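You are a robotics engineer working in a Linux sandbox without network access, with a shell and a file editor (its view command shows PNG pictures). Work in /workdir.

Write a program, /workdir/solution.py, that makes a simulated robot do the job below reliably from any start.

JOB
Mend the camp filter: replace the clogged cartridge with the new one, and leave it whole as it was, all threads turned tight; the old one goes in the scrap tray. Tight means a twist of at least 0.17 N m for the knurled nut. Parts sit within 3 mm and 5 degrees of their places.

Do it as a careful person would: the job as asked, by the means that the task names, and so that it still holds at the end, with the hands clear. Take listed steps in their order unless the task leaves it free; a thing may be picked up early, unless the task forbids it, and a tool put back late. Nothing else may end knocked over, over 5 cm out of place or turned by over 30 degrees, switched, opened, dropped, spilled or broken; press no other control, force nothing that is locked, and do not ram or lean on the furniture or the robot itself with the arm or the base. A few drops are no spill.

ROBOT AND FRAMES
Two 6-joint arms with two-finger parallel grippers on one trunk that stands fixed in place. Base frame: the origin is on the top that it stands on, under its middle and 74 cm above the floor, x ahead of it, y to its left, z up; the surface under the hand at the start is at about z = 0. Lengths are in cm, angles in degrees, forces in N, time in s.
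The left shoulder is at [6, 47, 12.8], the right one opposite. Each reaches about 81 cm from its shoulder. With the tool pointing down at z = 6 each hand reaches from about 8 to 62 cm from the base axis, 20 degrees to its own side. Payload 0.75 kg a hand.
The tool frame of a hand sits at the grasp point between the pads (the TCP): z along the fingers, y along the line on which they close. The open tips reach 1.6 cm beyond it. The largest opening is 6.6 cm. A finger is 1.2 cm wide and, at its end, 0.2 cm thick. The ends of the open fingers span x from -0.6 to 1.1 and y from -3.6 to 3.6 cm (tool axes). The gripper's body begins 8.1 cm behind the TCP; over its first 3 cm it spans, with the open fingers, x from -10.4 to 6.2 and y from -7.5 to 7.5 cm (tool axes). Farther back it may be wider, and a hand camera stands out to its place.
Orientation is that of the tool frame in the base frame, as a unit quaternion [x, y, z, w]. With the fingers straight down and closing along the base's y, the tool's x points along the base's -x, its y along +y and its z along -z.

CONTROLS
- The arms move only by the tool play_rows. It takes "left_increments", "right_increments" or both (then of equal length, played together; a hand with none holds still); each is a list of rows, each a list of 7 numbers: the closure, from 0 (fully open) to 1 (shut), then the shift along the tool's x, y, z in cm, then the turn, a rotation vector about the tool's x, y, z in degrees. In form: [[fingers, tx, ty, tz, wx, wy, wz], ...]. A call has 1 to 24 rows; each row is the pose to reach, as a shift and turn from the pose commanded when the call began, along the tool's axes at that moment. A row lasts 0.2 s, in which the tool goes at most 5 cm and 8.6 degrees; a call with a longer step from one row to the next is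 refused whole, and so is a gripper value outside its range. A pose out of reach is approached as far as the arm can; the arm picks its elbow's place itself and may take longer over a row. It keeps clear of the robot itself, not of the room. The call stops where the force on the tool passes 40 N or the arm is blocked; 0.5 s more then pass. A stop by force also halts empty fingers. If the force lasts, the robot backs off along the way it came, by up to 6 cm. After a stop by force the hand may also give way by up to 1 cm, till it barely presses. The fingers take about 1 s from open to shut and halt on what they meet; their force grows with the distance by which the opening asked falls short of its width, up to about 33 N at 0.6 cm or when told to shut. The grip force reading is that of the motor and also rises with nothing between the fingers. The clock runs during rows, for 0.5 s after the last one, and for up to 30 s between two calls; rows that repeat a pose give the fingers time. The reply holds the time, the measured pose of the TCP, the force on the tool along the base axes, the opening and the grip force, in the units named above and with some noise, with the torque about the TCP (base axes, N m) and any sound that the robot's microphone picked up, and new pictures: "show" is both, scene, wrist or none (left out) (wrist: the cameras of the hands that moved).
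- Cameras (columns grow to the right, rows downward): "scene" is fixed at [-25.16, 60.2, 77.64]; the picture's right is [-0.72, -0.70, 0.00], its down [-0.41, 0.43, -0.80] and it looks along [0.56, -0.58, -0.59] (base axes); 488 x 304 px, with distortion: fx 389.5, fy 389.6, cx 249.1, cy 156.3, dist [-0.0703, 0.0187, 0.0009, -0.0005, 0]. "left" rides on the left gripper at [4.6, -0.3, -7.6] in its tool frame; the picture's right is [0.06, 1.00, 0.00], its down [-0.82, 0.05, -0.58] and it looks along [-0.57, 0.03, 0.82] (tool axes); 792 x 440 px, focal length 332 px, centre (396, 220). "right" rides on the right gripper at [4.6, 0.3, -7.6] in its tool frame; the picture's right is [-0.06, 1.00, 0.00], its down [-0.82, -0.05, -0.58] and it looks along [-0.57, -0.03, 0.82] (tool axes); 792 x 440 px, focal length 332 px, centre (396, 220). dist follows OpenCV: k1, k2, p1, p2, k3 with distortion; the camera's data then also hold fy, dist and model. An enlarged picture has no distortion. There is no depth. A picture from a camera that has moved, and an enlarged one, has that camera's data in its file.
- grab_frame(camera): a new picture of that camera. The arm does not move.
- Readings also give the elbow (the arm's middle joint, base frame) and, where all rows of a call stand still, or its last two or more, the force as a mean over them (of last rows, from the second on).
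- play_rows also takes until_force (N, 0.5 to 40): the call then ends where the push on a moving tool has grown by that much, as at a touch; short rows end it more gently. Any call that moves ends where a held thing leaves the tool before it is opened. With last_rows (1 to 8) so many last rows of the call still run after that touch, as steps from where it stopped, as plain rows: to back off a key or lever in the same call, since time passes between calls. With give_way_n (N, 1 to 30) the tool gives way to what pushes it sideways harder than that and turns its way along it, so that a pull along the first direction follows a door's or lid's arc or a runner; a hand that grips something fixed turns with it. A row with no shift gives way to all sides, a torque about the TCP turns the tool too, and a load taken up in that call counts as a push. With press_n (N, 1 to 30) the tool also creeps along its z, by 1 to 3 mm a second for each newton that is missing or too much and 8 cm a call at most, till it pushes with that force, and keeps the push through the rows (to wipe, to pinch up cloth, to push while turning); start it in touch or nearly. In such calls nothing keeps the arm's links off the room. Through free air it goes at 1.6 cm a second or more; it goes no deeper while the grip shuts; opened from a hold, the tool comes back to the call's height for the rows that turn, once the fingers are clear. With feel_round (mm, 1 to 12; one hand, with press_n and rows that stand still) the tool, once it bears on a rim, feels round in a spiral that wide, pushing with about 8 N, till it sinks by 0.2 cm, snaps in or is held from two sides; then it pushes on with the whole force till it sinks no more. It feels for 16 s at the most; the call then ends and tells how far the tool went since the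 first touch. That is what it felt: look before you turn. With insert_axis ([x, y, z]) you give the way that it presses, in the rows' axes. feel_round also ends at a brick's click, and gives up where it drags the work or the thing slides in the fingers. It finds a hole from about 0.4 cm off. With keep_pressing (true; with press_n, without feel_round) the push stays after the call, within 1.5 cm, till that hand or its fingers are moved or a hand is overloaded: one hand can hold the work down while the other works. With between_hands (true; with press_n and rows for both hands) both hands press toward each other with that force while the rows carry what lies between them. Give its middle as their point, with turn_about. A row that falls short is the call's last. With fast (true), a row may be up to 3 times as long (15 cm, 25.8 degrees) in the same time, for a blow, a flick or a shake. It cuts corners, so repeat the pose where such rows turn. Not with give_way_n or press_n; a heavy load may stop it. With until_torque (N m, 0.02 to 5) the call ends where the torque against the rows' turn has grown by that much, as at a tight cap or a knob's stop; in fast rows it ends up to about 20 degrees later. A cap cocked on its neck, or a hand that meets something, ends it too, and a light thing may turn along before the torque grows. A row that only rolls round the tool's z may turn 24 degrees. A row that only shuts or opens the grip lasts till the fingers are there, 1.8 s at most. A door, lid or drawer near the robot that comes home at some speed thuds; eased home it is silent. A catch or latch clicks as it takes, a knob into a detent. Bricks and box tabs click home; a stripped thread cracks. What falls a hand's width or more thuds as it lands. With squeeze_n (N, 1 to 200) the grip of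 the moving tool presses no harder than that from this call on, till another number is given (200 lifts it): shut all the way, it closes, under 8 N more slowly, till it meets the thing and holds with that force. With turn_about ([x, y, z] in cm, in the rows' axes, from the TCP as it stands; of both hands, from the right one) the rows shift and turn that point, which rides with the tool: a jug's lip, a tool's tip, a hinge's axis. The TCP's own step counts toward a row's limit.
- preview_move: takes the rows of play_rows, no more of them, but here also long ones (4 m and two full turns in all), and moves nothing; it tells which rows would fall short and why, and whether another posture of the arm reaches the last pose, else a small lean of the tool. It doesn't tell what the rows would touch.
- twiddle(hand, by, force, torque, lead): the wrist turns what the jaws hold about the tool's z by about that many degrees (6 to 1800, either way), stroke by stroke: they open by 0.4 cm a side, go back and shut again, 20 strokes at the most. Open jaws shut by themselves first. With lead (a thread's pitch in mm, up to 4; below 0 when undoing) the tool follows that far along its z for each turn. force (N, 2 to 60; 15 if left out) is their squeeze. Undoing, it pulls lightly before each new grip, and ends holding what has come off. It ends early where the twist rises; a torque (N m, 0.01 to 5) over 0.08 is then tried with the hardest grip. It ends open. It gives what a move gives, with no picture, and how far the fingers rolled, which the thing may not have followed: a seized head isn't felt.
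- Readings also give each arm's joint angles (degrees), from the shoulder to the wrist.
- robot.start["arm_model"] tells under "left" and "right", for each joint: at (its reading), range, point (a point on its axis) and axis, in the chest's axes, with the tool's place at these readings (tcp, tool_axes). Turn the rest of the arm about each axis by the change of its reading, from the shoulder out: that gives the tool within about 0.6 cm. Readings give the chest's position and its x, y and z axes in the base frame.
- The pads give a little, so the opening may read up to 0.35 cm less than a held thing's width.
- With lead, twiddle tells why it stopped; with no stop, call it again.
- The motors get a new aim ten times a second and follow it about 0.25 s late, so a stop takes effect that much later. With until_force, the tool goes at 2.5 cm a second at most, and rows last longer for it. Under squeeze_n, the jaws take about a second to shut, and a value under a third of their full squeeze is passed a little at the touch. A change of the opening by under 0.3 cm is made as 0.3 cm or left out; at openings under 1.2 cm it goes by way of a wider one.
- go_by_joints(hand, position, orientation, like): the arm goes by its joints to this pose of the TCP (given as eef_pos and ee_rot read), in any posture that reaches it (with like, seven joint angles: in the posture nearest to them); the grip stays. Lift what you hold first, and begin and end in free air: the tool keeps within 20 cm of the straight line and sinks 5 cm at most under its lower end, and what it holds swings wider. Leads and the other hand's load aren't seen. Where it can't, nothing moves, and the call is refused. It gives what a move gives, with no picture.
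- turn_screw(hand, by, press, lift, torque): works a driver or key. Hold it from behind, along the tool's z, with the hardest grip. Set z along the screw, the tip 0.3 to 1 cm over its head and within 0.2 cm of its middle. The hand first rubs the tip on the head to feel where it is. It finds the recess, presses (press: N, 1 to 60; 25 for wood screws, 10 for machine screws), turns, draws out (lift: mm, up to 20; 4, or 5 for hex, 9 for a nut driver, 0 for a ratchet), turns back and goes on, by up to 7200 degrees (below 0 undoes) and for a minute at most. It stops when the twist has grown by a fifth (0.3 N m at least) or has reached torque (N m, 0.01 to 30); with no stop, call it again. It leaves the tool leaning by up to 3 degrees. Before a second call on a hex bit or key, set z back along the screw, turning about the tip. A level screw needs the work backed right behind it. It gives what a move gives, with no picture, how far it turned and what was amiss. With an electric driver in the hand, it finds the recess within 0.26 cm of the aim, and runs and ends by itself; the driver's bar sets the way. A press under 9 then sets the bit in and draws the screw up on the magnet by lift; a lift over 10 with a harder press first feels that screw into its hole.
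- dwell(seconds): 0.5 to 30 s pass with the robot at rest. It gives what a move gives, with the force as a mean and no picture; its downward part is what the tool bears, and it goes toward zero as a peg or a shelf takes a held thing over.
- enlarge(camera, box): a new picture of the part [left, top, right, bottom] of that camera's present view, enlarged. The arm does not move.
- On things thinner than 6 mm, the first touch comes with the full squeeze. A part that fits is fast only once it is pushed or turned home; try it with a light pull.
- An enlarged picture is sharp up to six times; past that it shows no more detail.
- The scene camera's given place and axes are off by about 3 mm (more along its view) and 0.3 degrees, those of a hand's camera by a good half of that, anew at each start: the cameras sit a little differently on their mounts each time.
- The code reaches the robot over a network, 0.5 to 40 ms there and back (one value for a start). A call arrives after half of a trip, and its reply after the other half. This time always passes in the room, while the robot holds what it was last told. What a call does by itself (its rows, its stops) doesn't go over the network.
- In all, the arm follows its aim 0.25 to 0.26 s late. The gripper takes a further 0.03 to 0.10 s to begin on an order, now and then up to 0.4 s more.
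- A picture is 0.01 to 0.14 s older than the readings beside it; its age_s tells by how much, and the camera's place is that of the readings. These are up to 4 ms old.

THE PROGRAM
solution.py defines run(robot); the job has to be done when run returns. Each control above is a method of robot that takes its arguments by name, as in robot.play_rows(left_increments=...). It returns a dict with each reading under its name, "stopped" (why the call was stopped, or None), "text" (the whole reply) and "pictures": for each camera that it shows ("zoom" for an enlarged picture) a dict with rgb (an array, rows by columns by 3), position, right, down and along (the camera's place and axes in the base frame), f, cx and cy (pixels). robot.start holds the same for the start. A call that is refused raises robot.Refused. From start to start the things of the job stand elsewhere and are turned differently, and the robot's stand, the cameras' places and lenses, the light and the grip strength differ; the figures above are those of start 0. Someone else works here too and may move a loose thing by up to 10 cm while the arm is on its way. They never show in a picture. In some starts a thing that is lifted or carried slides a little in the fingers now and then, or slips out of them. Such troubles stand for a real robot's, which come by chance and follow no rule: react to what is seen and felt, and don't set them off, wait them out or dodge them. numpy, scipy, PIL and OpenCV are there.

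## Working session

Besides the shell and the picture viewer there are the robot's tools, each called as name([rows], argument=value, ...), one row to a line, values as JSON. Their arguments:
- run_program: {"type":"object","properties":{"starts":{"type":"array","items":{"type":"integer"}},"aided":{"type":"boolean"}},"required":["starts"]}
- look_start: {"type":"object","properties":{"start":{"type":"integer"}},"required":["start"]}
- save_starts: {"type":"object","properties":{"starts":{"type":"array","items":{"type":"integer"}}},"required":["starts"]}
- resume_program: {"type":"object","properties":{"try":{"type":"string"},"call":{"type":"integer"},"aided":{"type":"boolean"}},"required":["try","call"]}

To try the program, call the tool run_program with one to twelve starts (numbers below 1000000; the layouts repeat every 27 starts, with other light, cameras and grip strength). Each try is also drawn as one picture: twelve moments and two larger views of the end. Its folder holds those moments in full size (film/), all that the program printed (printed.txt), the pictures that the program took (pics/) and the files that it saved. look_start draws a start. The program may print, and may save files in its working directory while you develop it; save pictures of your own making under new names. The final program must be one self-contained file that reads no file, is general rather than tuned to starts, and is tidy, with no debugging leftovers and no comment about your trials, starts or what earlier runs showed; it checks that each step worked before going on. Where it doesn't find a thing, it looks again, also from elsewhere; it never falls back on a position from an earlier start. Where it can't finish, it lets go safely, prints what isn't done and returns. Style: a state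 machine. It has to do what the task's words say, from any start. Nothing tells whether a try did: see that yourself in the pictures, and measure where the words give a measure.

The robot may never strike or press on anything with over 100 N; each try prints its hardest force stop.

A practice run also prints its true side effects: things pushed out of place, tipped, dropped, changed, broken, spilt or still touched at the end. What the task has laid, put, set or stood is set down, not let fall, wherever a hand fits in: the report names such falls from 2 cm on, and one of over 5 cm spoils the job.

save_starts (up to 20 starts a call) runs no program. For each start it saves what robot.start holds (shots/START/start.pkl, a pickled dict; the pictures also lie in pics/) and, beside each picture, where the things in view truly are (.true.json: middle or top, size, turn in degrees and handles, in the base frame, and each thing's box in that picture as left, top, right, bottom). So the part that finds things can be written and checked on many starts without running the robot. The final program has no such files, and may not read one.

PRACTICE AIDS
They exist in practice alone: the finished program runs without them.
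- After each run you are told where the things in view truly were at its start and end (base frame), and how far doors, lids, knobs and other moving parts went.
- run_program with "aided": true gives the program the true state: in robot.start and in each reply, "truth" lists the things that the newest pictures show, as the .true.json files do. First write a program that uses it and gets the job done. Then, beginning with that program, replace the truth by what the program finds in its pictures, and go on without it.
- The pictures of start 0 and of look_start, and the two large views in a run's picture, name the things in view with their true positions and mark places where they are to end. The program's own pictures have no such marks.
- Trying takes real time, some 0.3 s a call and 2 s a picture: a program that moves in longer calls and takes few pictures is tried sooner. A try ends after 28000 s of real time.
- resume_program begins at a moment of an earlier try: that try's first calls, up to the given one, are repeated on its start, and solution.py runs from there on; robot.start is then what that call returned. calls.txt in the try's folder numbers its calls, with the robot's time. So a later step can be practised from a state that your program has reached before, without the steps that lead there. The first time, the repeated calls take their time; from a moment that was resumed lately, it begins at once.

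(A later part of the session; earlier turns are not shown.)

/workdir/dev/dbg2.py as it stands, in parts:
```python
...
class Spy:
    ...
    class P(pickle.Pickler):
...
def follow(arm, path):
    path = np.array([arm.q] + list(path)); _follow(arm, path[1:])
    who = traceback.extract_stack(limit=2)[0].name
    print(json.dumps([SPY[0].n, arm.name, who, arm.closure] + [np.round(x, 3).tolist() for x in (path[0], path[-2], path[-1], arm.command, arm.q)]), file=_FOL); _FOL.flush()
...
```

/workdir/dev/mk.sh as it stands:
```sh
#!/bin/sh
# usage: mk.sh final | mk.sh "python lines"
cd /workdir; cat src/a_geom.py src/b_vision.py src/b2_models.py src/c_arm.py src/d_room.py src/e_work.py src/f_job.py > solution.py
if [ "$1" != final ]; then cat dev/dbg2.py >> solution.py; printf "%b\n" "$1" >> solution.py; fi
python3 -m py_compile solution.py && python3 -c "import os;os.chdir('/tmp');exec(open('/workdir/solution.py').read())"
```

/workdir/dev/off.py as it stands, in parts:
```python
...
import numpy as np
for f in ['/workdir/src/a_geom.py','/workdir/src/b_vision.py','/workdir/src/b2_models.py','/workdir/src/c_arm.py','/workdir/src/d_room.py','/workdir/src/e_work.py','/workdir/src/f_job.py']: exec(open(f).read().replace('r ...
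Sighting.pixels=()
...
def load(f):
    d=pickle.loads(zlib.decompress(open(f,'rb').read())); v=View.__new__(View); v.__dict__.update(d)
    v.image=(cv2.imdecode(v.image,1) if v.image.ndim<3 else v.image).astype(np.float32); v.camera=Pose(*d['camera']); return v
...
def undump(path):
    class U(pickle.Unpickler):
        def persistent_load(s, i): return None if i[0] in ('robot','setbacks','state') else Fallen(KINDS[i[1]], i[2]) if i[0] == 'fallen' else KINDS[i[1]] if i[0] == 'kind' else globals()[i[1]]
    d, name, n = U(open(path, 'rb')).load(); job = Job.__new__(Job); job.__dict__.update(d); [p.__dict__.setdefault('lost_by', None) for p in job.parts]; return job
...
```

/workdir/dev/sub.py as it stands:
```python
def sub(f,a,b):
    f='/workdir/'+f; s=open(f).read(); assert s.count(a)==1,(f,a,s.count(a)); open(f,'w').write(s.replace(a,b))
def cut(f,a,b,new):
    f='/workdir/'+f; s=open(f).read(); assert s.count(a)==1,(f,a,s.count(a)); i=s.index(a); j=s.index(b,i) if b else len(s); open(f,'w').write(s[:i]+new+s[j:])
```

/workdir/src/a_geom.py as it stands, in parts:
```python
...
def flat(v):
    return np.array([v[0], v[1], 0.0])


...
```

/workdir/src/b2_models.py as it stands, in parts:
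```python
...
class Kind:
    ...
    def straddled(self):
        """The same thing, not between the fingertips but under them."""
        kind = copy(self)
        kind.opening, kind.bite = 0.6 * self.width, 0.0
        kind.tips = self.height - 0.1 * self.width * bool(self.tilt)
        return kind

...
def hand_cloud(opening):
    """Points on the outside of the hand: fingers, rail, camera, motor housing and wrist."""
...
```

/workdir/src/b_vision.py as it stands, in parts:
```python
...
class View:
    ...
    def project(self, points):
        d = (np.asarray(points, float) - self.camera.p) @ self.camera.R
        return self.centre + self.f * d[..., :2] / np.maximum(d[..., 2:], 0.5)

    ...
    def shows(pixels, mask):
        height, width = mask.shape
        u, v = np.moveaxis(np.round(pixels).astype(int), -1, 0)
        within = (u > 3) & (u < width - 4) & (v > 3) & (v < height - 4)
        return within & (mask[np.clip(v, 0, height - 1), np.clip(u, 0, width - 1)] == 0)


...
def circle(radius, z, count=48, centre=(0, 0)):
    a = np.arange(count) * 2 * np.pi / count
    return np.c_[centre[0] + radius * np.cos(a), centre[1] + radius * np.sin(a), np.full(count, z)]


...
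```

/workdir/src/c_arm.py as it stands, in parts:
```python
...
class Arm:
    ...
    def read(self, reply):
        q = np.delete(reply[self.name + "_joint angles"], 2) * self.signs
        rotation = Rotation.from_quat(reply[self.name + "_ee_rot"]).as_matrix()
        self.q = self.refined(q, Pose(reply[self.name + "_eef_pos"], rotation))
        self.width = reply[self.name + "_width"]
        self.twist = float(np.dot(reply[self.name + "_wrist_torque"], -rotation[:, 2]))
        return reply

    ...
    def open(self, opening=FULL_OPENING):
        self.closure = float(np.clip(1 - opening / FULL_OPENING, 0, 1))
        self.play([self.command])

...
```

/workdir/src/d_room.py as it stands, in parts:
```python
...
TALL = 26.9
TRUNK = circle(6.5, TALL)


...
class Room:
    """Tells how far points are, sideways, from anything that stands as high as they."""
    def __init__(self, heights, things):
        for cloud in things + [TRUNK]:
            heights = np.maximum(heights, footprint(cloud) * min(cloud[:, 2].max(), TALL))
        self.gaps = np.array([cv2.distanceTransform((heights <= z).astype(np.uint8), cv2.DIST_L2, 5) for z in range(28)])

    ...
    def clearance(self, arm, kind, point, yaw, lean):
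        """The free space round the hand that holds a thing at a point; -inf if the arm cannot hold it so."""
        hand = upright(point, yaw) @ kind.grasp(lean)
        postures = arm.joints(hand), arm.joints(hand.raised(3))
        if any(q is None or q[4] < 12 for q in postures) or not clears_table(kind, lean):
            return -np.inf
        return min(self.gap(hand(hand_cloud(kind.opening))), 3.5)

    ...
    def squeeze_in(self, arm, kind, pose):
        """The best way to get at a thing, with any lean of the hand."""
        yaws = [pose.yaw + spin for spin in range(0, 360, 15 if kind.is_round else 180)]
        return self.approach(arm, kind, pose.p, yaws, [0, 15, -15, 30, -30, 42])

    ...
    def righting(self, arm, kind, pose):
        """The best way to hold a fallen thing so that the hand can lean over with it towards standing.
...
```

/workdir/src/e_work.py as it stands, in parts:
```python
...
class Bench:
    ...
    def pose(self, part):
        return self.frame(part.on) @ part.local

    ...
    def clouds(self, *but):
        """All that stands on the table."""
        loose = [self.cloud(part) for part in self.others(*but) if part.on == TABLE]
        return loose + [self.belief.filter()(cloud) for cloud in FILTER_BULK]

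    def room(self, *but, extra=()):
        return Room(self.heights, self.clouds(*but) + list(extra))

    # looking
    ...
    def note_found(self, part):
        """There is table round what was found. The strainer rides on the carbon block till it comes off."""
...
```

View /workdir/runs/043_start12/film.png

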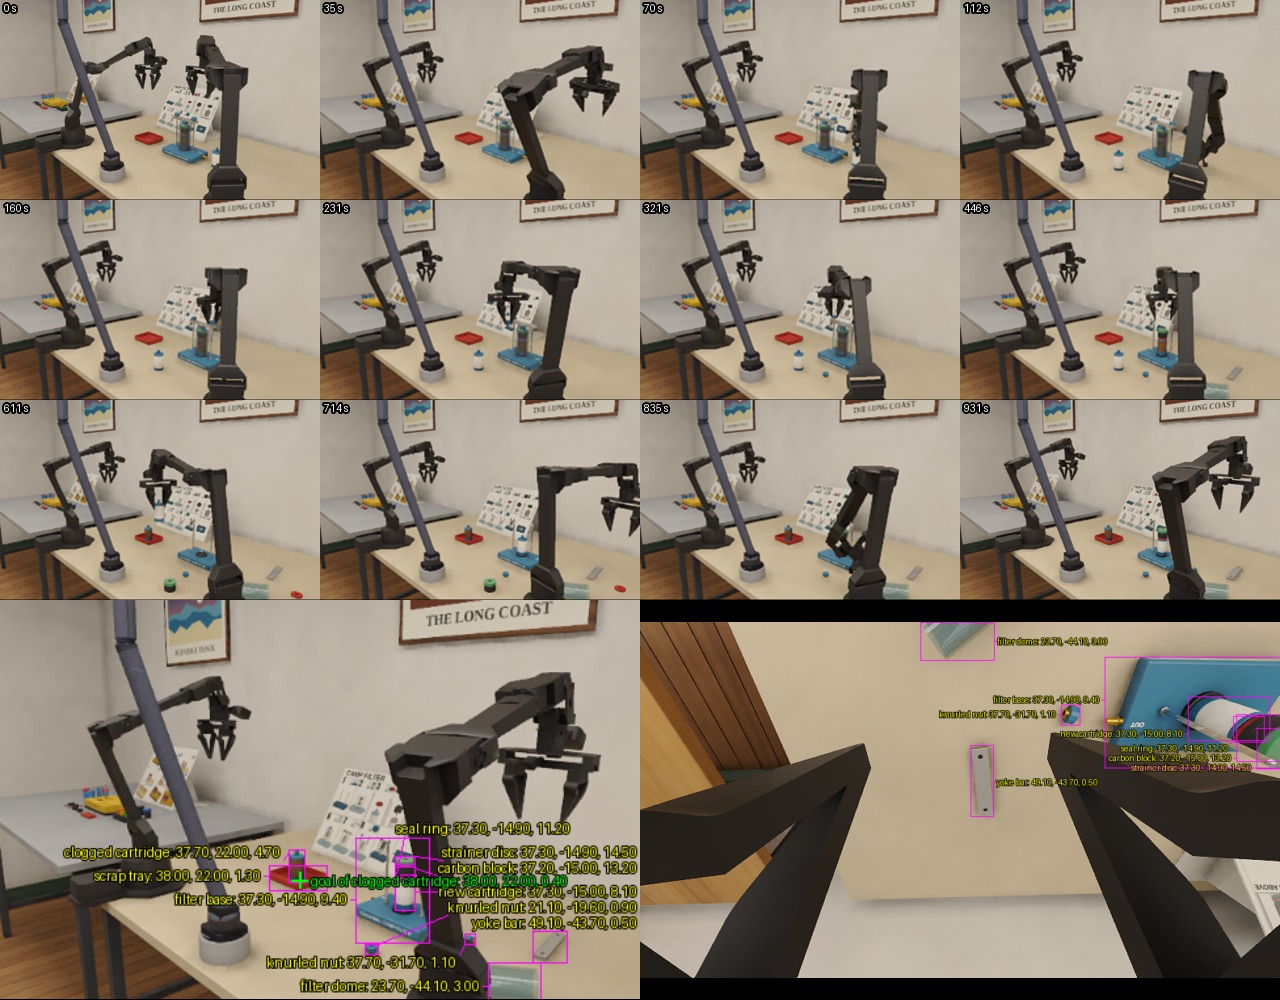

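```bash
cd /workdir && cat > dev/t36.py <<'E'
exec(open('/workdir/dev/off.py').read())
import json
job=undump('runs/043_start12/s0607_put_together.pk'); arm=job.arm
print('shoulder',arm.shoulder)
for l in open('runs/043_start12/follow.txt'):
    r=json.loads(l)
    if r[0] in (618,620,647,650,651,652):
        q=np.array(r[-1]); P=arm.pose(q); c=P(hand_cloud(6.6)); d=np.hypot(*(c-arm.shoulder)[:,:2].T); k=np.argsort(d)[:4]
        print(r[0],r[2],q,P.p,[(round(d[i],1),c[i].round(1),hand_cloud(6.6)[i].round(1)) for i in k])
# the nearest the hand came to the column in ordinary runs
for run in sorted(glob.glob('runs/040_*')+glob.glob('runs/039_*')):
    job=undump(sorted(glob.glob(run+'/s*.pk'))[-1]); best=(99,)
    for l in open(run+'/follow.txt'):
        r=json.loads(l); arm=job.arm if job.arm.name==r[1] else job.helper
        c=arm.pose(np.array(r[-1]))(hand_cloud(5)); c=c[c[:,2]<22]
        if len(c):
            d=np.hypot(*(c-arm.shoulder)[:,:2].T); best=min(best,(round(d.min(),1),r[0],r[2],round(c[d.argmin(),2],1)))
    print(run,best)
E
python3 dev/t36.py
```

```text
shoulder [  6.02 -47.    12.81]
620 nod [ 67.61  -6.41 148.31 -46.59  82.83 147.92] [ 22.98 -42.07   8.5 ] [(np.float64(9.8), array([ 14.1, -41.6,  14.6]), array([-2. , -7.5, -7.4])), (np.float64(9.8), array([ 13.7, -41. ,  13.5]), array([-0.7, -7.5, -7.4])), (np.float64(9.9), array([ 13.3, -40.4,  12.4]), array([ 0.7, -7.5, -7.4])), (np.float64(10.0), array([ 12.9, -39.7,  11.3]), array([ 2. , -7.5, -7.4]))]
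652 relax [ -2.14 -19.83  93.11   4.67 109.11   0.41] [ 29.78 -45.91  32.05] [(np.float64(17.6), array([ 23.6, -47.3,  39.4]), array([ 6.2, -0.5, -7.4])), (np.float64(17.6), array([ 23.6, -47.8,  39.3]), array([ 6.2, -1. , -7.4])), (np.float64(17.6), array([ 23.7, -46.8,  39.5]), array([ 6.2,  0. , -7.4])), (np.float64(17.7), array([ 23.7, -46.3,  39.5]), array([ 6.2,  0.5, -7.4]))]
runs/039_start0 (np.float64(19.4), 388, 'follow2', np.float64(20.2))
runs/039_start1 (np.float64(20.2), 360, 'follow2', np.float64(13.5))
runs/039_start11 (np.float64(9.1), 52, 'follow2', np.float64(17.2))
runs/039_start12 (np.float64(20.0), 584, 'follow2', np.float64(16.6))
runs/039_start14 (np.float64(20.0), 422, 'follow2', np.float64(17.5))
runs/039_start16 (np.float64(11.5), 54, 'follow2', np.float64(20.3))
runs/039_start2 (np.float64(18.5), 403, 'follow2', np.float64(12.7))
runs/039_start20 (np.float64(21.0), 615, 'follow2', np.float64(18.4))
runs/039_start21 (np.float64(13.6), 453, 'follow2', np.float64(21.2))
runs/039_start26 (np.float64(18.5), 496, 'follow2', np.float64(10.4))
runs/039_start4 (np.float64(14.5), 1065, 'follow2', np.float64(20.0))
runs/039_start5 (np.float64(19.9), 524, 'follow2', np.float64(10.2))
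runs/040_start100 (np.float64(19.6), 650, 'move', np.float64(18.7))
runs/040_start101 (np.float64(18.9), 526, 'move', np.float64(18.3))
runs/040_start102 (np.float64(15.5), 820, 'move', np.float64(20.0))
runs/040_start103 (np.float64(20.8), 831, 'move', np.float64(20.0))
runs/040_start104 (np.float64(27.7), 58, 'move', np.float64(21.4))
runs/040_start105 (np.float64(19.6), 144, 'move', np.float64(16.7))
runs/040_start106 (np.float64(16.8), 874, 'move', np.float64(20.0))
runs/040_start107 (np.float64(19.5), 534, 'move', np.float64(17.8))
runs/040_start108 (np.float64(18.6), 299, 'move', np.float64(12.7))
runs/040_start109 (np.float64(20.3), 363, 'move', np.float64(13.6))
runs/040_start110 (np.float64(18.7), 334, 'move', np.float64(12.8))
runs/040_start111 (np.float64(15.9), 890, 'move', np.float64(19.8))
```

View /workdir/runs/043_start12/film/10_835s.png

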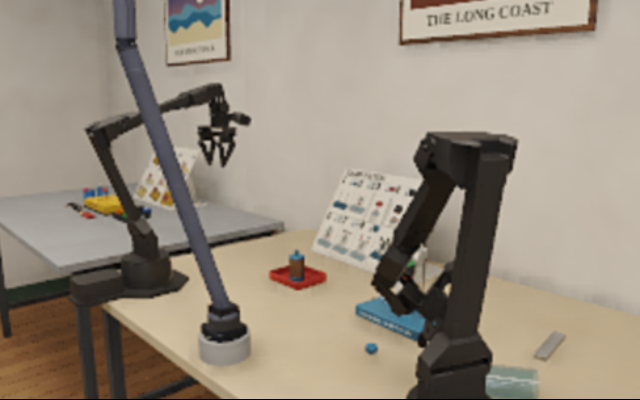

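```bash
cd /workdir && python3 - <<'E'
exec(open('dev/sub.py').read())
sub('src/d_room.py','TRUNK = circle(6.5, TALL)\n','TRUNK, PEDESTAL = circle(6.5, TALL), circle(10.5, 13)\n')
sub('src/d_room.py','for cloud in things + [TRUNK]:','for cloud in things:')
sub('src/e_work.py','''        return Room(self.heights, self.clouds(*but) + list(extra))
''','''        robot = [TRUNK] + [PEDESTAL + flat(arm.shoulder) for arm in (self.arm, self.helper)]
        return Room(self.heights, self.clouds(*but) + robot + list(extra))
''')
E
cat > dev/t37.py <<'E'
exec(open('/workdir/dev/off.py').read())
job=undump('runs/039_start12/s0611_recover.pk'); part=next(p for p in job.parts if p.name=='dome'); arm=job.arm; job.note_found(part)
pose=job.pose(part); kind=part.kind; room=job.room(part)
print(room.righting(arm,kind,pose)[:3], room.squeeze_in(arm,kind,pose), room.squeeze_in(arm,kind.straddled(),pose))
for yaw in [pose.yaw,pose.yaw+180]:
    print(round(yaw),[round(room.clearance(arm,kind,pose.p,yaw,lean),1) for lean in (-42,-30,-15,0,15,30,42,55)])
E
python3 dev/t37.py;  dev/mk.sh "RESUME='039_start12/s0607_put_together.pk'; STOP_AT='start_nuts'\n_f=Job.find\ndef _find(j,a,p):\n    p.lost_by = p.lost_by or (a if p.kind.tilt else None); return _f(j,a,p)\nJob.find=_find"
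```

```text
(-0.5, 301.5233252869344, 55) (0.5, 301.5233252869344, -30) (2.299999952316284, 301.5233252869344, -30)
122 [-inf, -inf, -inf, -0.5, -0.5, 0.5, 0.9, 1.5]
302 [1.5, 0.5, -0.5, -0.5, -inf, -inf, -inf, -0.5]
```

resume_program(try="039_start12", call=607, aided=true)

```text
start 12: the program ran to its end; ended at 983 s after 155 calls; force stops 0; side effects: wf base was pushed out of place; picture: runs/044_start12/film.png
truly, at the start (base frame, cm): new cartridge middle [37.7, -22.7, 4.3], turned 168.0 degrees; carbon block middle [37.0, -5.0, 13.2], turned -90.0 degrees; strainer disc middle [37.0, -5.0, 14.5], turned -90.0 degrees; filter dome middle [37.0, -5.0, 10.0], turned -90.0 degrees; yoke bar middle [37.0, -5.0, 17.5], turned -90.0 degrees; knurled nut middle [37.0, 0.2, 18.8], turned -90.0 degrees; knurled nut middle [37.0, -10.2, 18.8], turned -90.0 degrees; clogged cartridge middle [37.0, -5.0, 8.1], turned -90.0 degrees; scrap top [38.0, 22.0, 0.4], turned -90.0 degrees; filter base middle [37.0, -5.0, 9.4], turned -90.0 degrees; scrap tray middle [38.0, 22.0, 1.3], turned -90.0 degrees
truly, at the end (base frame, cm): new cartridge middle [37.3, -15.0, 8.1], turned -89.0 degrees; seal ring middle [37.3, -14.9, 11.2], turned -98.0 degrees; carbon block middle [37.2, -15.0, 13.2], turned -93.0 degrees; strainer disc middle [37.3, -14.9, 14.5], turned -93.0 degrees; filter dome middle [37.3, -15.0, 10.0], turned -41.0 degrees; yoke bar middle [37.4, -14.9, 17.5], turned -93.0 degrees; knurled nut middle [21.1, -19.6, 0.9], turned -3.0 degrees; clogged cartridge middle [37.7, 22.0, 4.7], turned -40.0 degrees; scrap top [38.0, 22.0, 0.4], turned -90.0 degrees; filter base middle [37.3, -14.9, 9.4], turned -93.0 degrees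; scrap tray middle [38.0, 22.0, 1.3], turned -90.0 degrees
calls 762 clock 983.3
```

```bash
cd /workdir && grep -n "TROUBLE\|ROBOT\|put_right\|close_on\|STATE" runs/044_start12/log.txt | cut -c1-160; python3 - <<'E'
exec(open('/workdir/dev/off.py').read())
v=load(sorted(glob.glob('runs/044_start12/v*.pkl'))[-1]); print([(t['centre'],t['tilt']) for t in v.truth.get('knurled nut',[])])
for f in sorted(glob.glob('runs/044_start12/v*.pkl'))[::6]:
    v=load(f); print(f[-11:],[(t['centre'],t['tilt']) for t in v.truth.get('knurled nut',[])])
E
dev/mk.sh "RESUME='039_start14/s0497_put_together.pk'; STOP_AT='start_nuts'"
```

```text
1:[607 781s] == STATE put_together 00:07:32
7:[614 787s]  put_right r dome
8:[614 787s]   close_on r dome 121.63 42
27:[650 844s]  put_right r dome
28:[650 844s]   close_on r dome -167.48 -35
45:[683 900s]  close_on r dome 72.04 6
78:[720 941s] == STATE put_together 00:10:34
82:[724 946s]  close_on r yoke 4.59 0.00
108:[762 983s] == STATE put_together 00:11:41
109:[762 983s] == STATE start_nuts 00:11:41
[([21.1, -19.6, 0.9], 0)]
v0611_r.pkl [([37.7, -31.7, 1.1], 90), ([21.1, -19.6, 0.9], 0)]
v0638_r.pkl [([37.7, -31.7, 1.1], 90), ([21.1, -19.6, 0.9], 0)]
v0663_r.pkl [([37.7, -31.7, 1.1], 90), ([21.1, -19.6, 0.9], 0)]
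v0692_r.pkl [([21.1, -19.6, 0.9], 0)]
v0717_r.pkl [([21.1, -19.6, 0.9], 0)]
v0736_r.pkl [([21.1, -19.6, 0.9], 0)]
v0759_r.pkl [([21.1, -19.6, 0.9], 0)]
```

resume_program(try="039_start14", call=497, aided=true)

```text
start 14: the program ran to its end; ended at 953 s after 244 calls; force stops 0; side effects: none; picture: runs/045_start14/film.png
truly, at the start (base frame, cm): new cartridge middle [31.7, -35.2, 4.3], turned 155.0 degrees; carbon block middle [37.0, -15.0, 13.2], turned -90.0 degrees; strainer disc middle [37.0, -15.0, 14.5], turned -90.0 degrees; filter dome middle [37.0, -15.0, 10.0], turned -90.0 degrees; yoke bar middle [37.0, -15.0, 17.5], turned -90.0 degrees; knurled nut middle [37.0, -9.8, 18.8], turned -90.0 degrees; knurled nut middle [37.0, -20.2, 18.8], turned -90.0 degrees; clogged cartridge middle [37.0, -15.0, 8.1], turned -90.0 degrees; scrap top [38.0, 12.0, 0.4], turned -90.0 degrees; filter base middle [37.0, -15.0, 9.4], turned -90.0 degrees
truly, at the end (base frame, cm): new cartridge middle [37.0, -15.0, 8.1], turned 113.0 degrees; carbon block middle [37.1, -15.0, 13.2], turned -90.0 degrees; strainer disc middle [37.1, -15.0, 14.5], turned -90.0 degrees; filter dome middle [37.0, -15.0, 10.0], turned -131.0 degrees; yoke bar middle [37.0, -14.9, 17.5], turned -90.0 degrees; knurled nut middle [19.7, -5.4, 0.9], turned 6.0 degrees; knurled nut middle [21.0, -16.8, 0.9], turned 21.0 degrees; clogged cartridge middle [37.9, 12.2, 4.7], turned -98.0 degrees; scrap top [38.0, 12.0, 0.4], turned -90.0 degrees; filter base middle [37.0, -15.0, 9.4], turned -90.0 degrees; scrap tray middle [38.0, 12.0, 1.3], turned -90.0 degrees; filter leaflet middle [65.3, 4.9, 13.3], turned -92.0 degrees
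calls 741 clock 953.3
```

```bash
cd /workdir && grep -n "set_down\|spot" runs/044_start12/log.txt | cut -c1-170; python3 - <<'E'
exec(open('/workdir/dev/off.py').read())
ims=[]
fs=sorted(glob.glob('runs/044_start12/v*.pkl'))
for f in fs:
    v=load(f); px=v.project([37.7+0.5,-31.7,1.1]); inside=bool(v.shows(px[None],v.hidden)[0])
    print(f[-11:-4],inside,[(t['centre'],t['tilt']) for t in v.truth.get('knurled nut',[])], {k:x[1].round(1).tolist() for k,x in v.parts.items() if 'nut' in k} if f==fs[0] else '')
E
grep -n "TROUBLE\|ROBOT\|put_right\|draw_clear" runs/045_start14/log.txt | cut -c1-160
```

```text
4:[611 786s]   spot dome True as 90 122 [ 23.13 -42.15   0.08] true [23.7, -44.1, 3.0] tilt 90 err [0.48 0.25 0.03]
6:[614 787s]    spot dome True as 90 122 [ 23.12 -42.17   0.08] true [23.7, -44.1, 3.0] tilt 90 err [0.46 0.22 0.03]
20:[633 814s]   set_down r dome [ 36.78 -55.82   0.  ] -166.00
24:[647 843s]   spot dome True as 90 -167 [ 37.16 -55.69  -0.06] true [38.6, -55.2, 2.9] tilt 90 err [ 0.51 -0.05 -0.01]
26:[650 844s]    spot dome True as 90 -167 [ 37.12 -55.68   0.11] true [38.6, -55.2, 2.9] tilt 90 err [ 0.47 -0.05  0.16]
36:[664 867s]   set_down r dome [19.62 -5.15  0.  ] 102.00
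42:[680 898s]   spot dome True as 0 69 [19.55 -5.18 -0.01] true [18.5, -5.5, 7.0] tilt 0 err [ 1.05  0.33 -0.01]
44:[683 900s]    spot dome True as 0 69 [19.58 -5.16 -0.04] true [18.5, -5.5, 7.0] tilt 0 err [ 1.08  0.34 -0.04]
v0611_r True [([37.7, -31.7, 1.1], 90), ([21.1, -19.6, 0.9], 0)] {'near nut': [22.0, -19.3, 0.0], 'far nut': [36.0, -36.0, 0.1]}
v0613_r True [([37.7, -31.7, 1.1], 90), ([21.1, -19.6, 0.9], 0)] 
v0614_r True [([37.7, -31.7, 1.1], 90), ([21.1, -19.6, 0.9], 0)] 
v0618_r False [([37.7, -31.7, 1.1], 90), ([21.1, -19.6, 0.9], 0)] 
v0622_r False [([37.7, -31.7, 1.1], 90), ([21.1, -19.6, 0.9], 0)] 
v0632_r False [([37.7, -31.7, 1.1], 90), ([21.1, -19.6, 0.9], 0)] 
v0638_r False [([37.7, -31.7, 1.1], 90), ([21.1, -19.6, 0.9], 0)] 
v0647_r True [([37.7, -31.7, 1.1], 90), ([21.1, -19.6, 0.9], 0)] 
v0649_r True [([37.7, -31.7, 1.1], 90), ([21.1, -19.6, 0.9], 0)] 
v0650_r True [([37.7, -31.7, 1.1], 90), ([21.1, -19.6, 0.9], 0)] 
v0655_r False [([37.7, -31.7, 1.1], 90), ([21.1, -19.6, 0.9], 0)] 
v0659_r False [([37.7, -31.7, 1.1], 90), ([21.1, -19.6, 0.9], 0)] 
v0663_r False [([37.7, -31.7, 1.1], 90), ([21.1, -19.6, 0.9], 0)] 
v0670_r False [([37.7, -31.7, 1.1], 90), ([21.1, -19.6, 0.9], 0)] 
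v0680_r False [([37.7, -31.7, 1.1], 90), ([21.1, -19.6, 0.9], 0)] 
v0682_r True [([37.7, -31.7, 1.1], 90), ([21.1, -19.6, 0.9], 0)] 
v0683_r False [([37.7, -31.7, 1.1], 90), ([21.1, -19.6, 0.9], 0)] 
v0687_r False [([21.1, -19.6, 0.9], 0)] 
v0692_r False [([21.1, -19.6, 0.9], 0)] 
v0696_r False [([21.1, -19.6, 0.9], 0)] 
v0698_r False [([21.1, -19.6, 0.9], 0)] 
v0701_r False [([21.1, -19.6, 0.9], 0)] 
v0703_r False [([21.1, -19.6, 0.9], 0)] 
v0708_r False [([21.1, -19.6, 0.9], 0)] 
v0717_r False [([21.1, -19.6, 0.9], 0)] 
v0720_r False [([21.1, -19.6, 0.9], 0)] 
v0724_r False [([21.1, -19.6, 0.9], 0)] 
v0728_r False [([21.1, -19.6, 0.9], 0)] 
v0730_r False [([21.1, -19.6, 0.9], 0)] 
v0734_r False [([21.1, -19.6, 0.9], 0)] 
v0736_r False [([21.1, -19.6, 0.9], 0)] 
v0739_r False [([21.1, -19.6, 0.9], 0)] 
v0742_r False [([21.1, -19.6, 0.9], 0)] 
v0745_r False [([21.1, -19.6, 0.9], 0)] 
v0747_r False [([21.1, -19.6, 0.9], 0)] 
v0750_r False [([21.1, -19.6, 0.9], 0)] 
v0759_r False [([21.1, -19.6, 0.9], 0)] 
v0762_r False [([21.1, -19.6, 0.9], 0)] 
5:[499 624s]  put_right r seal ring
88:[618 783s]  put_right r dome
```

```bash
cd /workdir && rm -rf src_bak7 && cp -r src src_bak7 && dev/mk.sh final && cp solution.py final_v1.py && wc solution.py && awk 'length>130' solution.py | wc -l; python3 -m pyflakes solution.py 2>&1 | head; df -h /workdir | tail -1
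```

```text
 2092 11104 95383 solution.py
1
python3.13: No module named pyflakes
/dev/vda        252G  9.1G   73G  12% /
```

run_program(starts=[200,201,202,203,204,205,206,207,208,209,210,211])

```text
start 200: the program ran to its end; ended at 1097 s after 833 calls; force stops 0; side effects: none; picture: runs/046_start200/film.png
truly, at the start (base frame, cm): new cartridge middle [14.2, -32.4, 4.3], turned -56.0 degrees; carbon block middle [22.0, -5.0, 13.2], turned -90.0 degrees; strainer disc middle [22.0, -5.0, 14.5], turned -90.0 degrees; filter dome middle [22.0, -5.0, 10.0], turned -90.0 degrees; yoke bar middle [22.0, -5.0, 17.5], turned -90.0 degrees; knurled nut middle [22.0, 0.2, 18.8], turned -90.0 degrees; knurled nut middle [22.0, -10.2, 18.8], turned -90.0 degrees; clogged cartridge middle [22.0, -5.0, 8.1], turned -90.0 degrees; scrap top [23.0, 22.0, 0.4], turned -90.0 degrees; filter base middle [22.0, -5.0, 9.4], turned -90.0 degrees; scrap tray middle [23.0, 22.0, 1.3], turned -90.0 degrees; filter leaflet middle [48.7, 14.3, 13.3], turned -81.0 degrees
truly, at the end (base frame, cm): new cartridge middle [22.2, -5.0, 8.1], turned -82.0 degrees; carbon block middle [22.2, -5.0, 13.2], turned -90.0 degrees; strainer disc middle [22.2, -5.0, 14.5], turned -90.0 degrees; filter dome middle [22.2, -5.0, 10.0], turned -90.0 degrees; yoke bar middle [22.2, -5.0, 17.5], turned -90.0 degrees; knurled nut middle [22.2, 0.2, 18.9], turned 140.0 degrees; knurled nut middle [22.2, -10.2, 18.8], turned 61.0 degrees; clogged cartridge middle [23.2, 22.2, 4.7], turned -35.0 degrees; scrap top [23.0, 22.0, 0.4], turned -90.0 degrees; scrap tray middle [23.0, 22.0, 1.3], turned -90.0 degrees

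start 201: the program ran to its end; ended at 1111 s after 865 calls; force stops 0; side effects: none; picture: runs/046_start201/film.png
truly, at the start (base frame, cm): new cartridge middle [37.7, -22.7, 4.3], turned 168.0 degrees; carbon block middle [37.0, -5.0, 13.2], turned -90.0 degrees; strainer disc middle [37.0, -5.0, 14.5], turned -90.0 degrees; filter dome middle [37.0, -5.0, 10.0], turned -90.0 degrees; yoke bar middle [37.0, -5.0, 17.5], turned -90.0 degrees; knurled nut middle [37.0, 0.2, 18.8], turned -90.0 degrees; knurled nut middle [37.0, -10.2, 18.8], turned -90.0 degrees; clogged cartridge middle [37.0, -5.0, 8.1], turned -90.0 degrees; scrap top [38.0, 22.0, 0.4], turned -90.0 degrees; filter base middle [37.0, -5.0, 9.4], turned -90.0 degrees; scrap tray middle [38.0, 22.0, 1.3], turned -90.0 degrees
truly, at the end (base frame, cm): new cartridge middle [36.6, -6.1, 8.1], turned -177.0 degrees; seal ring middle [36.6, -6.1, 11.2], turned -115.0 degrees; carbon block middle [36.6, -6.1, 13.2], turned -91.0 degrees; strainer disc middle [36.6, -6.1, 14.5], turned -91.0 degrees; filter dome middle [36.6, -6.1, 10.0], turned -92.0 degrees; yoke bar middle [36.7, -6.0, 17.5], turned -91.0 degrees; knurled nut middle [36.7, -0.8, 18.9], turned 161.0 degrees; knurled nut middle [36.6, -11.2, 18.8], turned 67.0 degrees; clogged cartridge middle [37.6, 21.9, 4.7], turned -28.0 degrees; scrap top [38.0, 22.0, 0.4], turned -90.0 degrees; scrap tray middle [38.0, 22.0, 1.3], turned -90.0 degrees
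Setback: the seal ring is not under the hand

start 202: the program ran to its end; ended at 1108 s after 850 calls; force stops 0; side effects: none; picture: runs/046_start202/film.png
truly, at the start (base frame, cm): new cartridge middle [43.2, -30.3, 4.3], turned 156.0 degrees; carbon block middle [37.0, -5.0, 13.2], turned -90.0 degrees; strainer disc middle [37.0, -5.0, 14.5], turned -90.0 degrees; filter dome middle [37.0, -5.0, 10.0], turned -90.0 degrees; yoke bar middle [37.0, -5.0, 17.5], turned -90.0 degrees; knurled nut middle [37.0, 0.2, 18.8], turned -90.0 degrees; knurled nut middle [37.0, -10.2, 18.8], turned -90.0 degrees; clogged cartridge middle [37.0, -5.0, 8.1], turned -90.0 degrees; scrap top [38.0, 22.0, 0.4], turned -90.0 degrees; filter base middle [37.0, -5.0, 9.4], turned -90.0 degrees; scrap tray middle [38.0, 22.0, 1.3], turned -90.0 degrees; filter leaflet middle [56.3, 9.8, 13.3], turned -94.0 degrees
truly, at the end (base frame, cm): new cartridge middle [37.0, -5.9, 8.1], turned -176.0 degrees; seal ring middle [36.9, -6.0, 11.2], turned -91.0 degrees; carbon block middle [36.9, -6.0, 13.2], turned -91.0 degrees; strainer disc middle [36.9, -6.0, 14.5], turned -91.0 degrees; filter dome middle [37.0, -5.9, 10.0], turned -92.0 degrees; yoke bar middle [37.1, -5.8, 17.5], turned -91.0 degrees; knurled nut middle [37.1, -0.7, 18.9], turned 160.0 degrees; knurled nut middle [36.9, -11.1, 18.8], turned 70.0 degrees; clogged cartridge middle [37.9, 22.0, 4.7], turned -89.0 degrees; scrap top [38.0, 22.0, 0.4], turned -90.0 degrees; scrap tray middle [38.0, 22.0, 1.3], turned -90.0 degrees

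start 203: the program ran to its end; ended at 1084 s after 841 calls; force stops 0; side effects: none; picture: runs/046_start203/film.png
truly, at the start (base frame, cm): new cartridge middle [31.7, -35.2, 4.3], turned 155.0 degrees; carbon block middle [37.0, -15.0, 13.2], turned -90.0 degrees; strainer disc middle [37.0, -15.0, 14.5], turned -90.0 degrees; filter dome middle [37.0, -15.0, 10.0], turned -90.0 degrees; yoke bar middle [37.0, -15.0, 17.5], turned -90.0 degrees; knurled nut middle [37.0, -9.8, 18.8], turned -90.0 degrees; knurled nut middle [37.0, -20.2, 18.8], turned -90.0 degrees; clogged cartridge middle [37.0, -15.0, 8.1], turned -90.0 degrees; scrap top [38.0, 12.0, 0.4], turned -90.0 degrees; filter base middle [37.0, -15.0, 9.4], turned -90.0 degrees
truly, at the end (base frame, cm): new cartridge middle [37.0, -15.0, 8.1], turned -180.0 degrees; seal ring middle [36.9, -15.0, 11.2], turned -88.0 degrees; carbon block middle [37.0, -15.1, 13.2], turned -89.0 degrees; strainer disc middle [37.0, -15.0, 14.5], turned -89.0 degrees; filter dome middle [37.0, -15.0, 10.0], turned -90.0 degrees; yoke bar middle [37.1, -15.0, 17.5], turned -89.0 degrees; knurled nut middle [36.9, -9.8, 18.9], turned 164.0 degrees; knurled nut middle [37.0, -20.2, 18.8], turned 56.0 degrees; clogged cartridge middle [38.1, 12.0, 4.7], turned -98.0 degrees; scrap top [38.0, 12.0, 0.4], turned -90.0 degrees; filter base middle [37.0, -15.0, 9.4], turned -89.0 degrees

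start 204: the program ran to its end; ended at 1144 s after 884 calls; force stops 0; side effects: none; picture: runs/046_start204/film.png
truly, at the start (base frame, cm): new cartridge middle [20.8, -19.5, 4.3], turned 64.0 degrees; carbon block middle [32.0, 5.0, 13.2], turned -90.0 degrees; strainer disc middle [32.0, 5.0, 14.5], turned -90.0 degrees; filter dome middle [32.0, 5.0, 10.0], turned -90.0 degrees; yoke bar middle [32.0, 5.0, 17.5], turned -90.0 degrees; knurled nut middle [32.0, 10.2, 18.8], turned -90.0 degrees; knurled nut middle [32.0, -0.2, 18.8], turned -90.0 degrees; clogged cartridge middle [32.0, 5.0, 8.1], turned -90.0 degrees; scrap top [33.0, 32.0, 0.4], turned -90.0 degrees; filter base middle [32.0, 5.0, 9.4], turned -90.0 degrees; scrap tray middle [33.0, 32.0, 1.3], turned -90.0 degrees; filter leaflet middle [55.3, 36.2, 13.3], turned -89.0 degrees
truly, at the end (base frame, cm): new cartridge middle [33.7, 4.1, 8.1], turned 56.0 degrees; carbon block middle [33.7, 4.0, 13.2], turned -93.0 degrees; strainer disc middle [33.6, 4.1, 14.5], turned -93.0 degrees; filter dome middle [33.7, 4.0, 10.0], turned -92.0 degrees; yoke bar middle [33.6, 4.0, 17.5], turned -92.0 degrees; knurled nut middle [33.8, 9.3, 18.9], turned 162.0 degrees; knurled nut middle [33.5, -1.1, 18.8], turned 71.0 degrees; clogged cartridge middle [32.8, 32.2, 4.7], turned -42.0 degrees; scrap tray middle [33.0, 32.0, 1.3], turned -90.0 degrees; filter leaflet middle [55.3, 36.2, 13.3], turned -89.0 degrees
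Setback: the right arm was stopped: stopped in row 5 (right hand): the held thing left the tool; the commanded pose is now the measured one

start 205: the program ran to its end; ended at 1085 s after 814 calls; force stops 0; side effects: none; picture: runs/046_start205/film.png
truly, at the start (base frame, cm): new cartridge middle [9.1, -29.6, 4.3], turned 118.0 degrees; carbon block middle [27.0, -15.0, 13.2], turned -90.0 degrees; strainer disc middle [27.0, -15.0, 14.5], turned -90.0 degrees; filter dome middle [27.0, -15.0, 10.0], turned -90.0 degrees; yoke bar middle [27.0, -15.0, 17.5], turned -90.0 degrees; knurled nut middle [27.0, -9.8, 18.8], turned -90.0 degrees; knurled nut middle [27.0, -20.2, 18.8], turned -90.0 degrees; clogged cartridge middle [27.0, -15.0, 8.1], turned -90.0 degrees; scrap top [28.0, 12.0, 0.4], turned -90.0 degrees; filter base middle [27.0, -15.0, 9.4], turned -90.0 degrees
truly, at the end (base frame, cm): new cartridge middle [27.0, -15.3, 8.1], turned 110.0 degrees; carbon block middle [27.0, -15.3, 13.2], turned -91.0 degrees; strainer disc middle [27.1, -15.3, 14.5], turned -93.0 degrees; filter dome middle [27.0, -15.3, 10.0], turned -92.0 degrees; yoke bar middle [27.0, -15.2, 17.5], turned -92.0 degrees; knurled nut middle [27.1, -10.0, 18.9], turned 159.0 degrees; knurled nut middle [26.8, -20.4, 18.8], turned 70.0 degrees; clogged cartridge middle [28.1, 12.1, 4.7], turned -177.0 degrees; scrap top [28.0, 12.0, 0.4], turned -90.0 degrees; filter base middle [27.0, -15.2, 9.4], turned -92.0 degrees

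start 206: the program ran to its end; ended at 1064 s after 833 calls; force stops 0; side effects: none; picture: runs/046_start206/film.png
truly, at the start (base frame, cm): new cartridge middle [41.3, -28.6, 4.3], turned -126.0 degrees; seal ring middle [37.0, -10.0, 11.2], turned -90.0 degrees; carbon block middle [37.0, -10.0, 13.2], turned -90.0 degrees; strainer disc middle [37.0, -10.0, 14.5], turned -90.0 degrees; filter dome middle [37.0, -10.0, 10.0], turned -90.0 degrees; yoke bar middle [37.0, -10.0, 17.5], turned -90.0 degrees; knurled nut middle [37.0, -4.8, 18.8], turned -90.0 degrees; knurled nut middle [37.0, -15.2, 18.8], turned -90.0 degrees; clogged cartridge middle [37.0, -10.0, 8.1], turned -90.0 degrees; scrap top [38.0, 17.0, 0.4], turned -90.0 degrees; filter base middle [37.0, -10.0, 9.4], turned -90.0 degrees; scrap tray middle [38.0, 17.0, 1.3], turned -90.0 degrees; filter leaflet middle [63.3, 5.2, 13.3], turned -79.0 degrees
truly, at the end (base frame, cm): new cartridge middle [36.7, -10.2, 8.1], turned -92.0 degrees; seal ring middle [36.6, -10.3, 11.2], turned -90.0 degrees; carbon block middle [36.6, -10.2, 13.2], turned -92.0 degrees; strainer disc middle [36.6, -10.2, 14.5], turned -92.0 degrees; filter dome middle [36.6, -10.2, 10.0], turned -91.0 degrees; yoke bar middle [36.7, -10.3, 17.5], turned -91.0 degrees; knurled nut middle [36.8, -5.1, 18.9], turned 167.0 degrees; knurled nut middle [36.7, -15.5, 18.8], turned 64.0 degrees; clogged cartridge middle [37.8, 17.1, 4.7], turned -34.0 degrees; scrap top [38.0, 17.0, 0.4], turned -90.0 degrees; scrap tray middle [38.0, 17.0, 1.3], turned -90.0 degrees

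start 207: the program ran to its end; ended at 1114 s after 867 calls; force stops 0; side effects: none; picture: runs/046_start207/film.png
truly, at the start (base frame, cm): new cartridge middle [17.1, -7.7, 4.3], turned -5.0 degrees; carbon block middle [27.0, 0.0, 13.2], turned -90.0 degrees; strainer disc middle [27.0, 0.0, 14.5], turned -90.0 degrees; filter dome middle [27.0, 0.0, 10.0], turned -90.0 degrees; yoke bar middle [27.0, 0.0, 17.5], turned -90.0 degrees; knurled nut middle [27.0, 5.2, 18.8], turned -90.0 degrees; knurled nut middle [27.0, -5.2, 18.8], turned -90.0 degrees; clogged cartridge middle [27.0, 0.0, 8.1], turned -90.0 degrees; scrap top [28.0, 27.0, 0.4], turned -90.0 degrees; filter base middle [27.0, 0.0, 9.4], turned -90.0 degrees; scrap tray middle [28.0, 27.0, 1.3], turned -90.0 degrees; filter leaflet middle [55.8, 16.3, 13.3], turned -95.0 degrees
truly, at the end (base frame, cm): new cartridge middle [27.7, -0.7, 8.1], turned 26.0 degrees; carbon block middle [27.7, -0.7, 13.2], turned -92.0 degrees; strainer disc middle [27.7, -0.7, 14.5], turned -92.0 degrees; filter dome middle [27.7, -0.7, 10.0], turned -93.0 degrees; yoke bar middle [27.7, -0.6, 17.5], turned -92.0 degrees; knurled nut middle [27.9, 4.6, 18.9], turned 177.0 degrees; knurled nut middle [27.6, -5.8, 18.8], turned 86.0 degrees; clogged cartridge middle [27.9, 27.0, 4.7], turned -12.0 degrees; scrap top [28.0, 27.0, 0.4], turned -90.0 degrees; scrap tray middle [28.0, 27.0, 1.3], turned -90.0 degrees

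start 208: the program ran to its end; ended at 1185 s after 885 calls; force stops 0; side effects: none; picture: runs/046_start208/film.png
truly, at the start (base frame, cm): new cartridge middle [24.4, -13.5, 4.3], turned -130.0 degrees; seal ring middle [37.0, -5.0, 11.2], turned -90.0 degrees; carbon block middle [37.0, -5.0, 13.2], turned -90.0 degrees; strainer disc middle [37.0, -5.0, 14.5], turned -90.0 degrees; filter dome middle [37.0, -5.0, 10.0], turned -90.0 degrees; yoke bar middle [37.0, -5.0, 17.5], turned -90.0 degrees; knurled nut middle [37.0, 0.2, 18.8], turned -90.0 degrees; knurled nut middle [37.0, -10.2, 18.8], turned -90.0 degrees; clogged cartridge middle [37.0, -5.0, 8.1], turned -90.0 degrees; scrap top [38.0, 22.0, 0.4], turned -90.0 degrees; filter base middle [37.0, -5.0, 9.4], turned -90.0 degrees; scrap tray middle [38.0, 22.0, 1.3], turned -90.0 degrees; filter leaflet middle [63.1, 20.3, 13.3], turned -87.0 degrees
truly, at the end (base frame, cm): new cartridge middle [37.2, -6.2, 8.1], turned 133.0 degrees; seal ring middle [37.2, -6.1, 11.2], turned -82.0 degrees; carbon block middle [37.2, -6.2, 13.2], turned -90.0 degrees; strainer disc middle [37.2, -6.3, 14.5], turned -90.0 degrees; filter dome middle [37.2, -6.2, 10.0], turned -91.0 degrees; yoke bar middle [37.2, -6.1, 17.5], turned -91.0 degrees; knurled nut middle [37.3, -0.9, 18.9], turned 155.0 degrees; knurled nut middle [37.1, -11.3, 18.8], turned 86.0 degrees; clogged cartridge middle [37.6, 22.0, 4.7], turned -53.0 degrees; scrap top [38.0, 22.0, 0.4], turned -90.0 degrees; scrap tray middle [38.0, 22.0, 1.3], turned -90.0 degrees
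Setback: the seal ring is not under the hand

start 209: the program ran to its end; ended at 1081 s after 850 calls; force stops 0; side effects: none; picture: runs/046_start209/film.png
truly, at the start (base frame, cm): new cartridge middle [48.8, -18.1, 4.3], turned -131.0 degrees; seal ring middle [37.0, 5.0, 11.2], turned -90.0 degrees; carbon block middle [37.0, 5.0, 13.2], turned -90.0 degrees; strainer disc middle [37.0, 5.0, 14.5], turned -90.0 degrees; filter dome middle [37.0, 5.0, 10.0], turned -90.0 degrees; yoke bar middle [37.0, 5.0, 17.5], turned -90.0 degrees; knurled nut middle [37.0, -0.2, 18.8], turned -90.0 degrees; clogged cartridge middle [37.0, 5.0, 8.1], turned -90.0 degrees; scrap top [38.0, 32.0, 0.4], turned -90.0 degrees; scrap tray middle [38.0, 32.0, 1.3], turned -90.0 degrees; filter base middle [37.0, 5.0, 9.4], turned -90.0 degrees; filter leaflet middle [56.7, 28.3, 13.3], turned -95.0 degrees
truly, at the end (base frame, cm): new cartridge middle [37.8, 4.0, 8.1], turned -112.0 degrees; carbon block middle [37.7, 4.0, 13.2], turned -91.0 degrees; strainer disc middle [37.7, 4.0, 14.5], turned -91.0 degrees; filter dome middle [37.7, 4.0, 10.0], turned -91.0 degrees; yoke bar middle [37.9, 4.0, 17.5], turned -91.0 degrees; knurled nut middle [37.9, 9.2, 18.9], turned 166.0 degrees; knurled nut middle [37.7, -1.2, 18.8], turned 60.0 degrees; clogged cartridge middle [37.7, 32.0, 4.7], turned -20.0 degrees; scrap top [38.0, 32.0, 0.4], turned -90.0 degrees; scrap tray middle [38.0, 32.0, 1.3], turned -90.0 degrees; filter leaflet middle [56.7, 28.3, 13.3], turned -95.0 degrees

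start 210: the program ran to its end; ended at 1120 s after 853 calls; force stops 0; side effects: none; picture: runs/046_start210/film.png
truly, at the start (base frame, cm): new cartridge middle [14.8, -7.4, 4.3], turned -96.0 degrees; carbon block middle [27.0, 5.0, 13.2], turned -90.0 degrees; strainer disc middle [27.0, 5.0, 14.5], turned -90.0 degrees; filter dome middle [27.0, 5.0, 10.0], turned -90.0 degrees; yoke bar middle [27.0, 5.0, 17.5], turned -90.0 degrees; knurled nut middle [27.0, 10.2, 18.8], turned -90.0 degrees; knurled nut middle [27.0, -0.2, 18.8], turned -90.0 degrees; clogged cartridge middle [27.0, 5.0, 8.1], turned -90.0 degrees; scrap top [28.0, 32.0, 0.4], turned -90.0 degrees; filter leaflet middle [50.0, 31.9, 13.3], turned -86.0 degrees; scrap tray middle [28.0, 32.0, 1.3], turned -90.0 degrees; filter base middle [27.0, 5.0, 9.4], turned -90.0 degrees
truly, at the end (base frame, cm): new cartridge middle [28.3, 4.4, 8.1], turned -29.0 degrees; carbon block middle [28.3, 4.4, 13.2], turned -91.0 degrees; strainer disc middle [28.3, 4.4, 14.5], turned -92.0 degrees; filter dome middle [28.3, 4.5, 10.0], turned -93.0 degrees; yoke bar middle [28.3, 4.5, 17.5], turned -91.0 degrees; knurled nut middle [28.5, 9.7, 18.9], turned 137.0 degrees; knurled nut middle [28.3, -0.7, 18.8], turned 79.0 degrees; clogged cartridge middle [27.8, 32.1, 4.7], turned -23.0 degrees; scrap top [28.0, 32.0, 0.4], turned -90.0 degrees; filter leaflet middle [50.0, 31.9, 13.3], turned -86.0 degrees; scrap tray middle [28.0, 32.0, 1.3], turned -90.0 degrees

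start 211: the program ran to its end; ended at 1156 s after 931 calls; force stops 0; side effects: none; picture: runs/046_start211/film.png
truly, at the start (base frame, cm): new cartridge middle [45.3, -18.9, 4.3], turned -64.0 degrees; carbon block middle [32.0, -5.0, 13.2], turned -90.0 degrees; strainer disc middle [32.0, -5.0, 14.5], turned -90.0 degrees; filter dome middle [32.0, -5.0, 10.0], turned -90.0 degrees; yoke bar middle [32.0, -5.0, 17.5], turned -90.0 degrees; knurled nut middle [32.0, 0.2, 18.8], turned -90.0 degrees; knurled nut middle [32.0, -10.2, 18.8], turned -90.0 degrees; clogged cartridge middle [32.0, -5.0, 8.1], turned -90.0 degrees; scrap top [33.0, 22.0, 0.4], turned -90.0 degrees; filter base middle [32.0, -5.0, 9.4], turned -90.0 degrees; scrap tray middle [33.0, 22.0, 1.3], turned -90.0 degrees; filter leaflet middle [57.0, 8.1, 13.3], turned -85.0 degrees
truly, at the end (base frame, cm): new cartridge middle [31.8, -5.6, 8.1], turned -4.0 degrees; seal ring middle [31.8, -5.6, 11.2], turned -71.0 degrees; carbon block middle [31.8, -5.6, 13.2], turned -94.0 degrees; strainer disc middle [31.8, -5.6, 14.5], turned -96.0 degrees; filter dome middle [31.8, -5.6, 10.0], turned -100.0 degrees; yoke bar middle [31.9, -5.6, 17.5], turned -91.0 degrees; knurled nut middle [31.9, -0.4, 18.9], turned 154.0 degrees; knurled nut middle [31.8, -10.8, 18.8], turned 58.0 degrees; clogged cartridge middle [33.2, 22.2, 4.7], turned -58.0 degrees; scrap tray middle [33.0, 22.0, 1.3], turned -90.0 degrees
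Setback: the fingers did not close well on the seal ring
Setback: the seal ring is not under the hand
```

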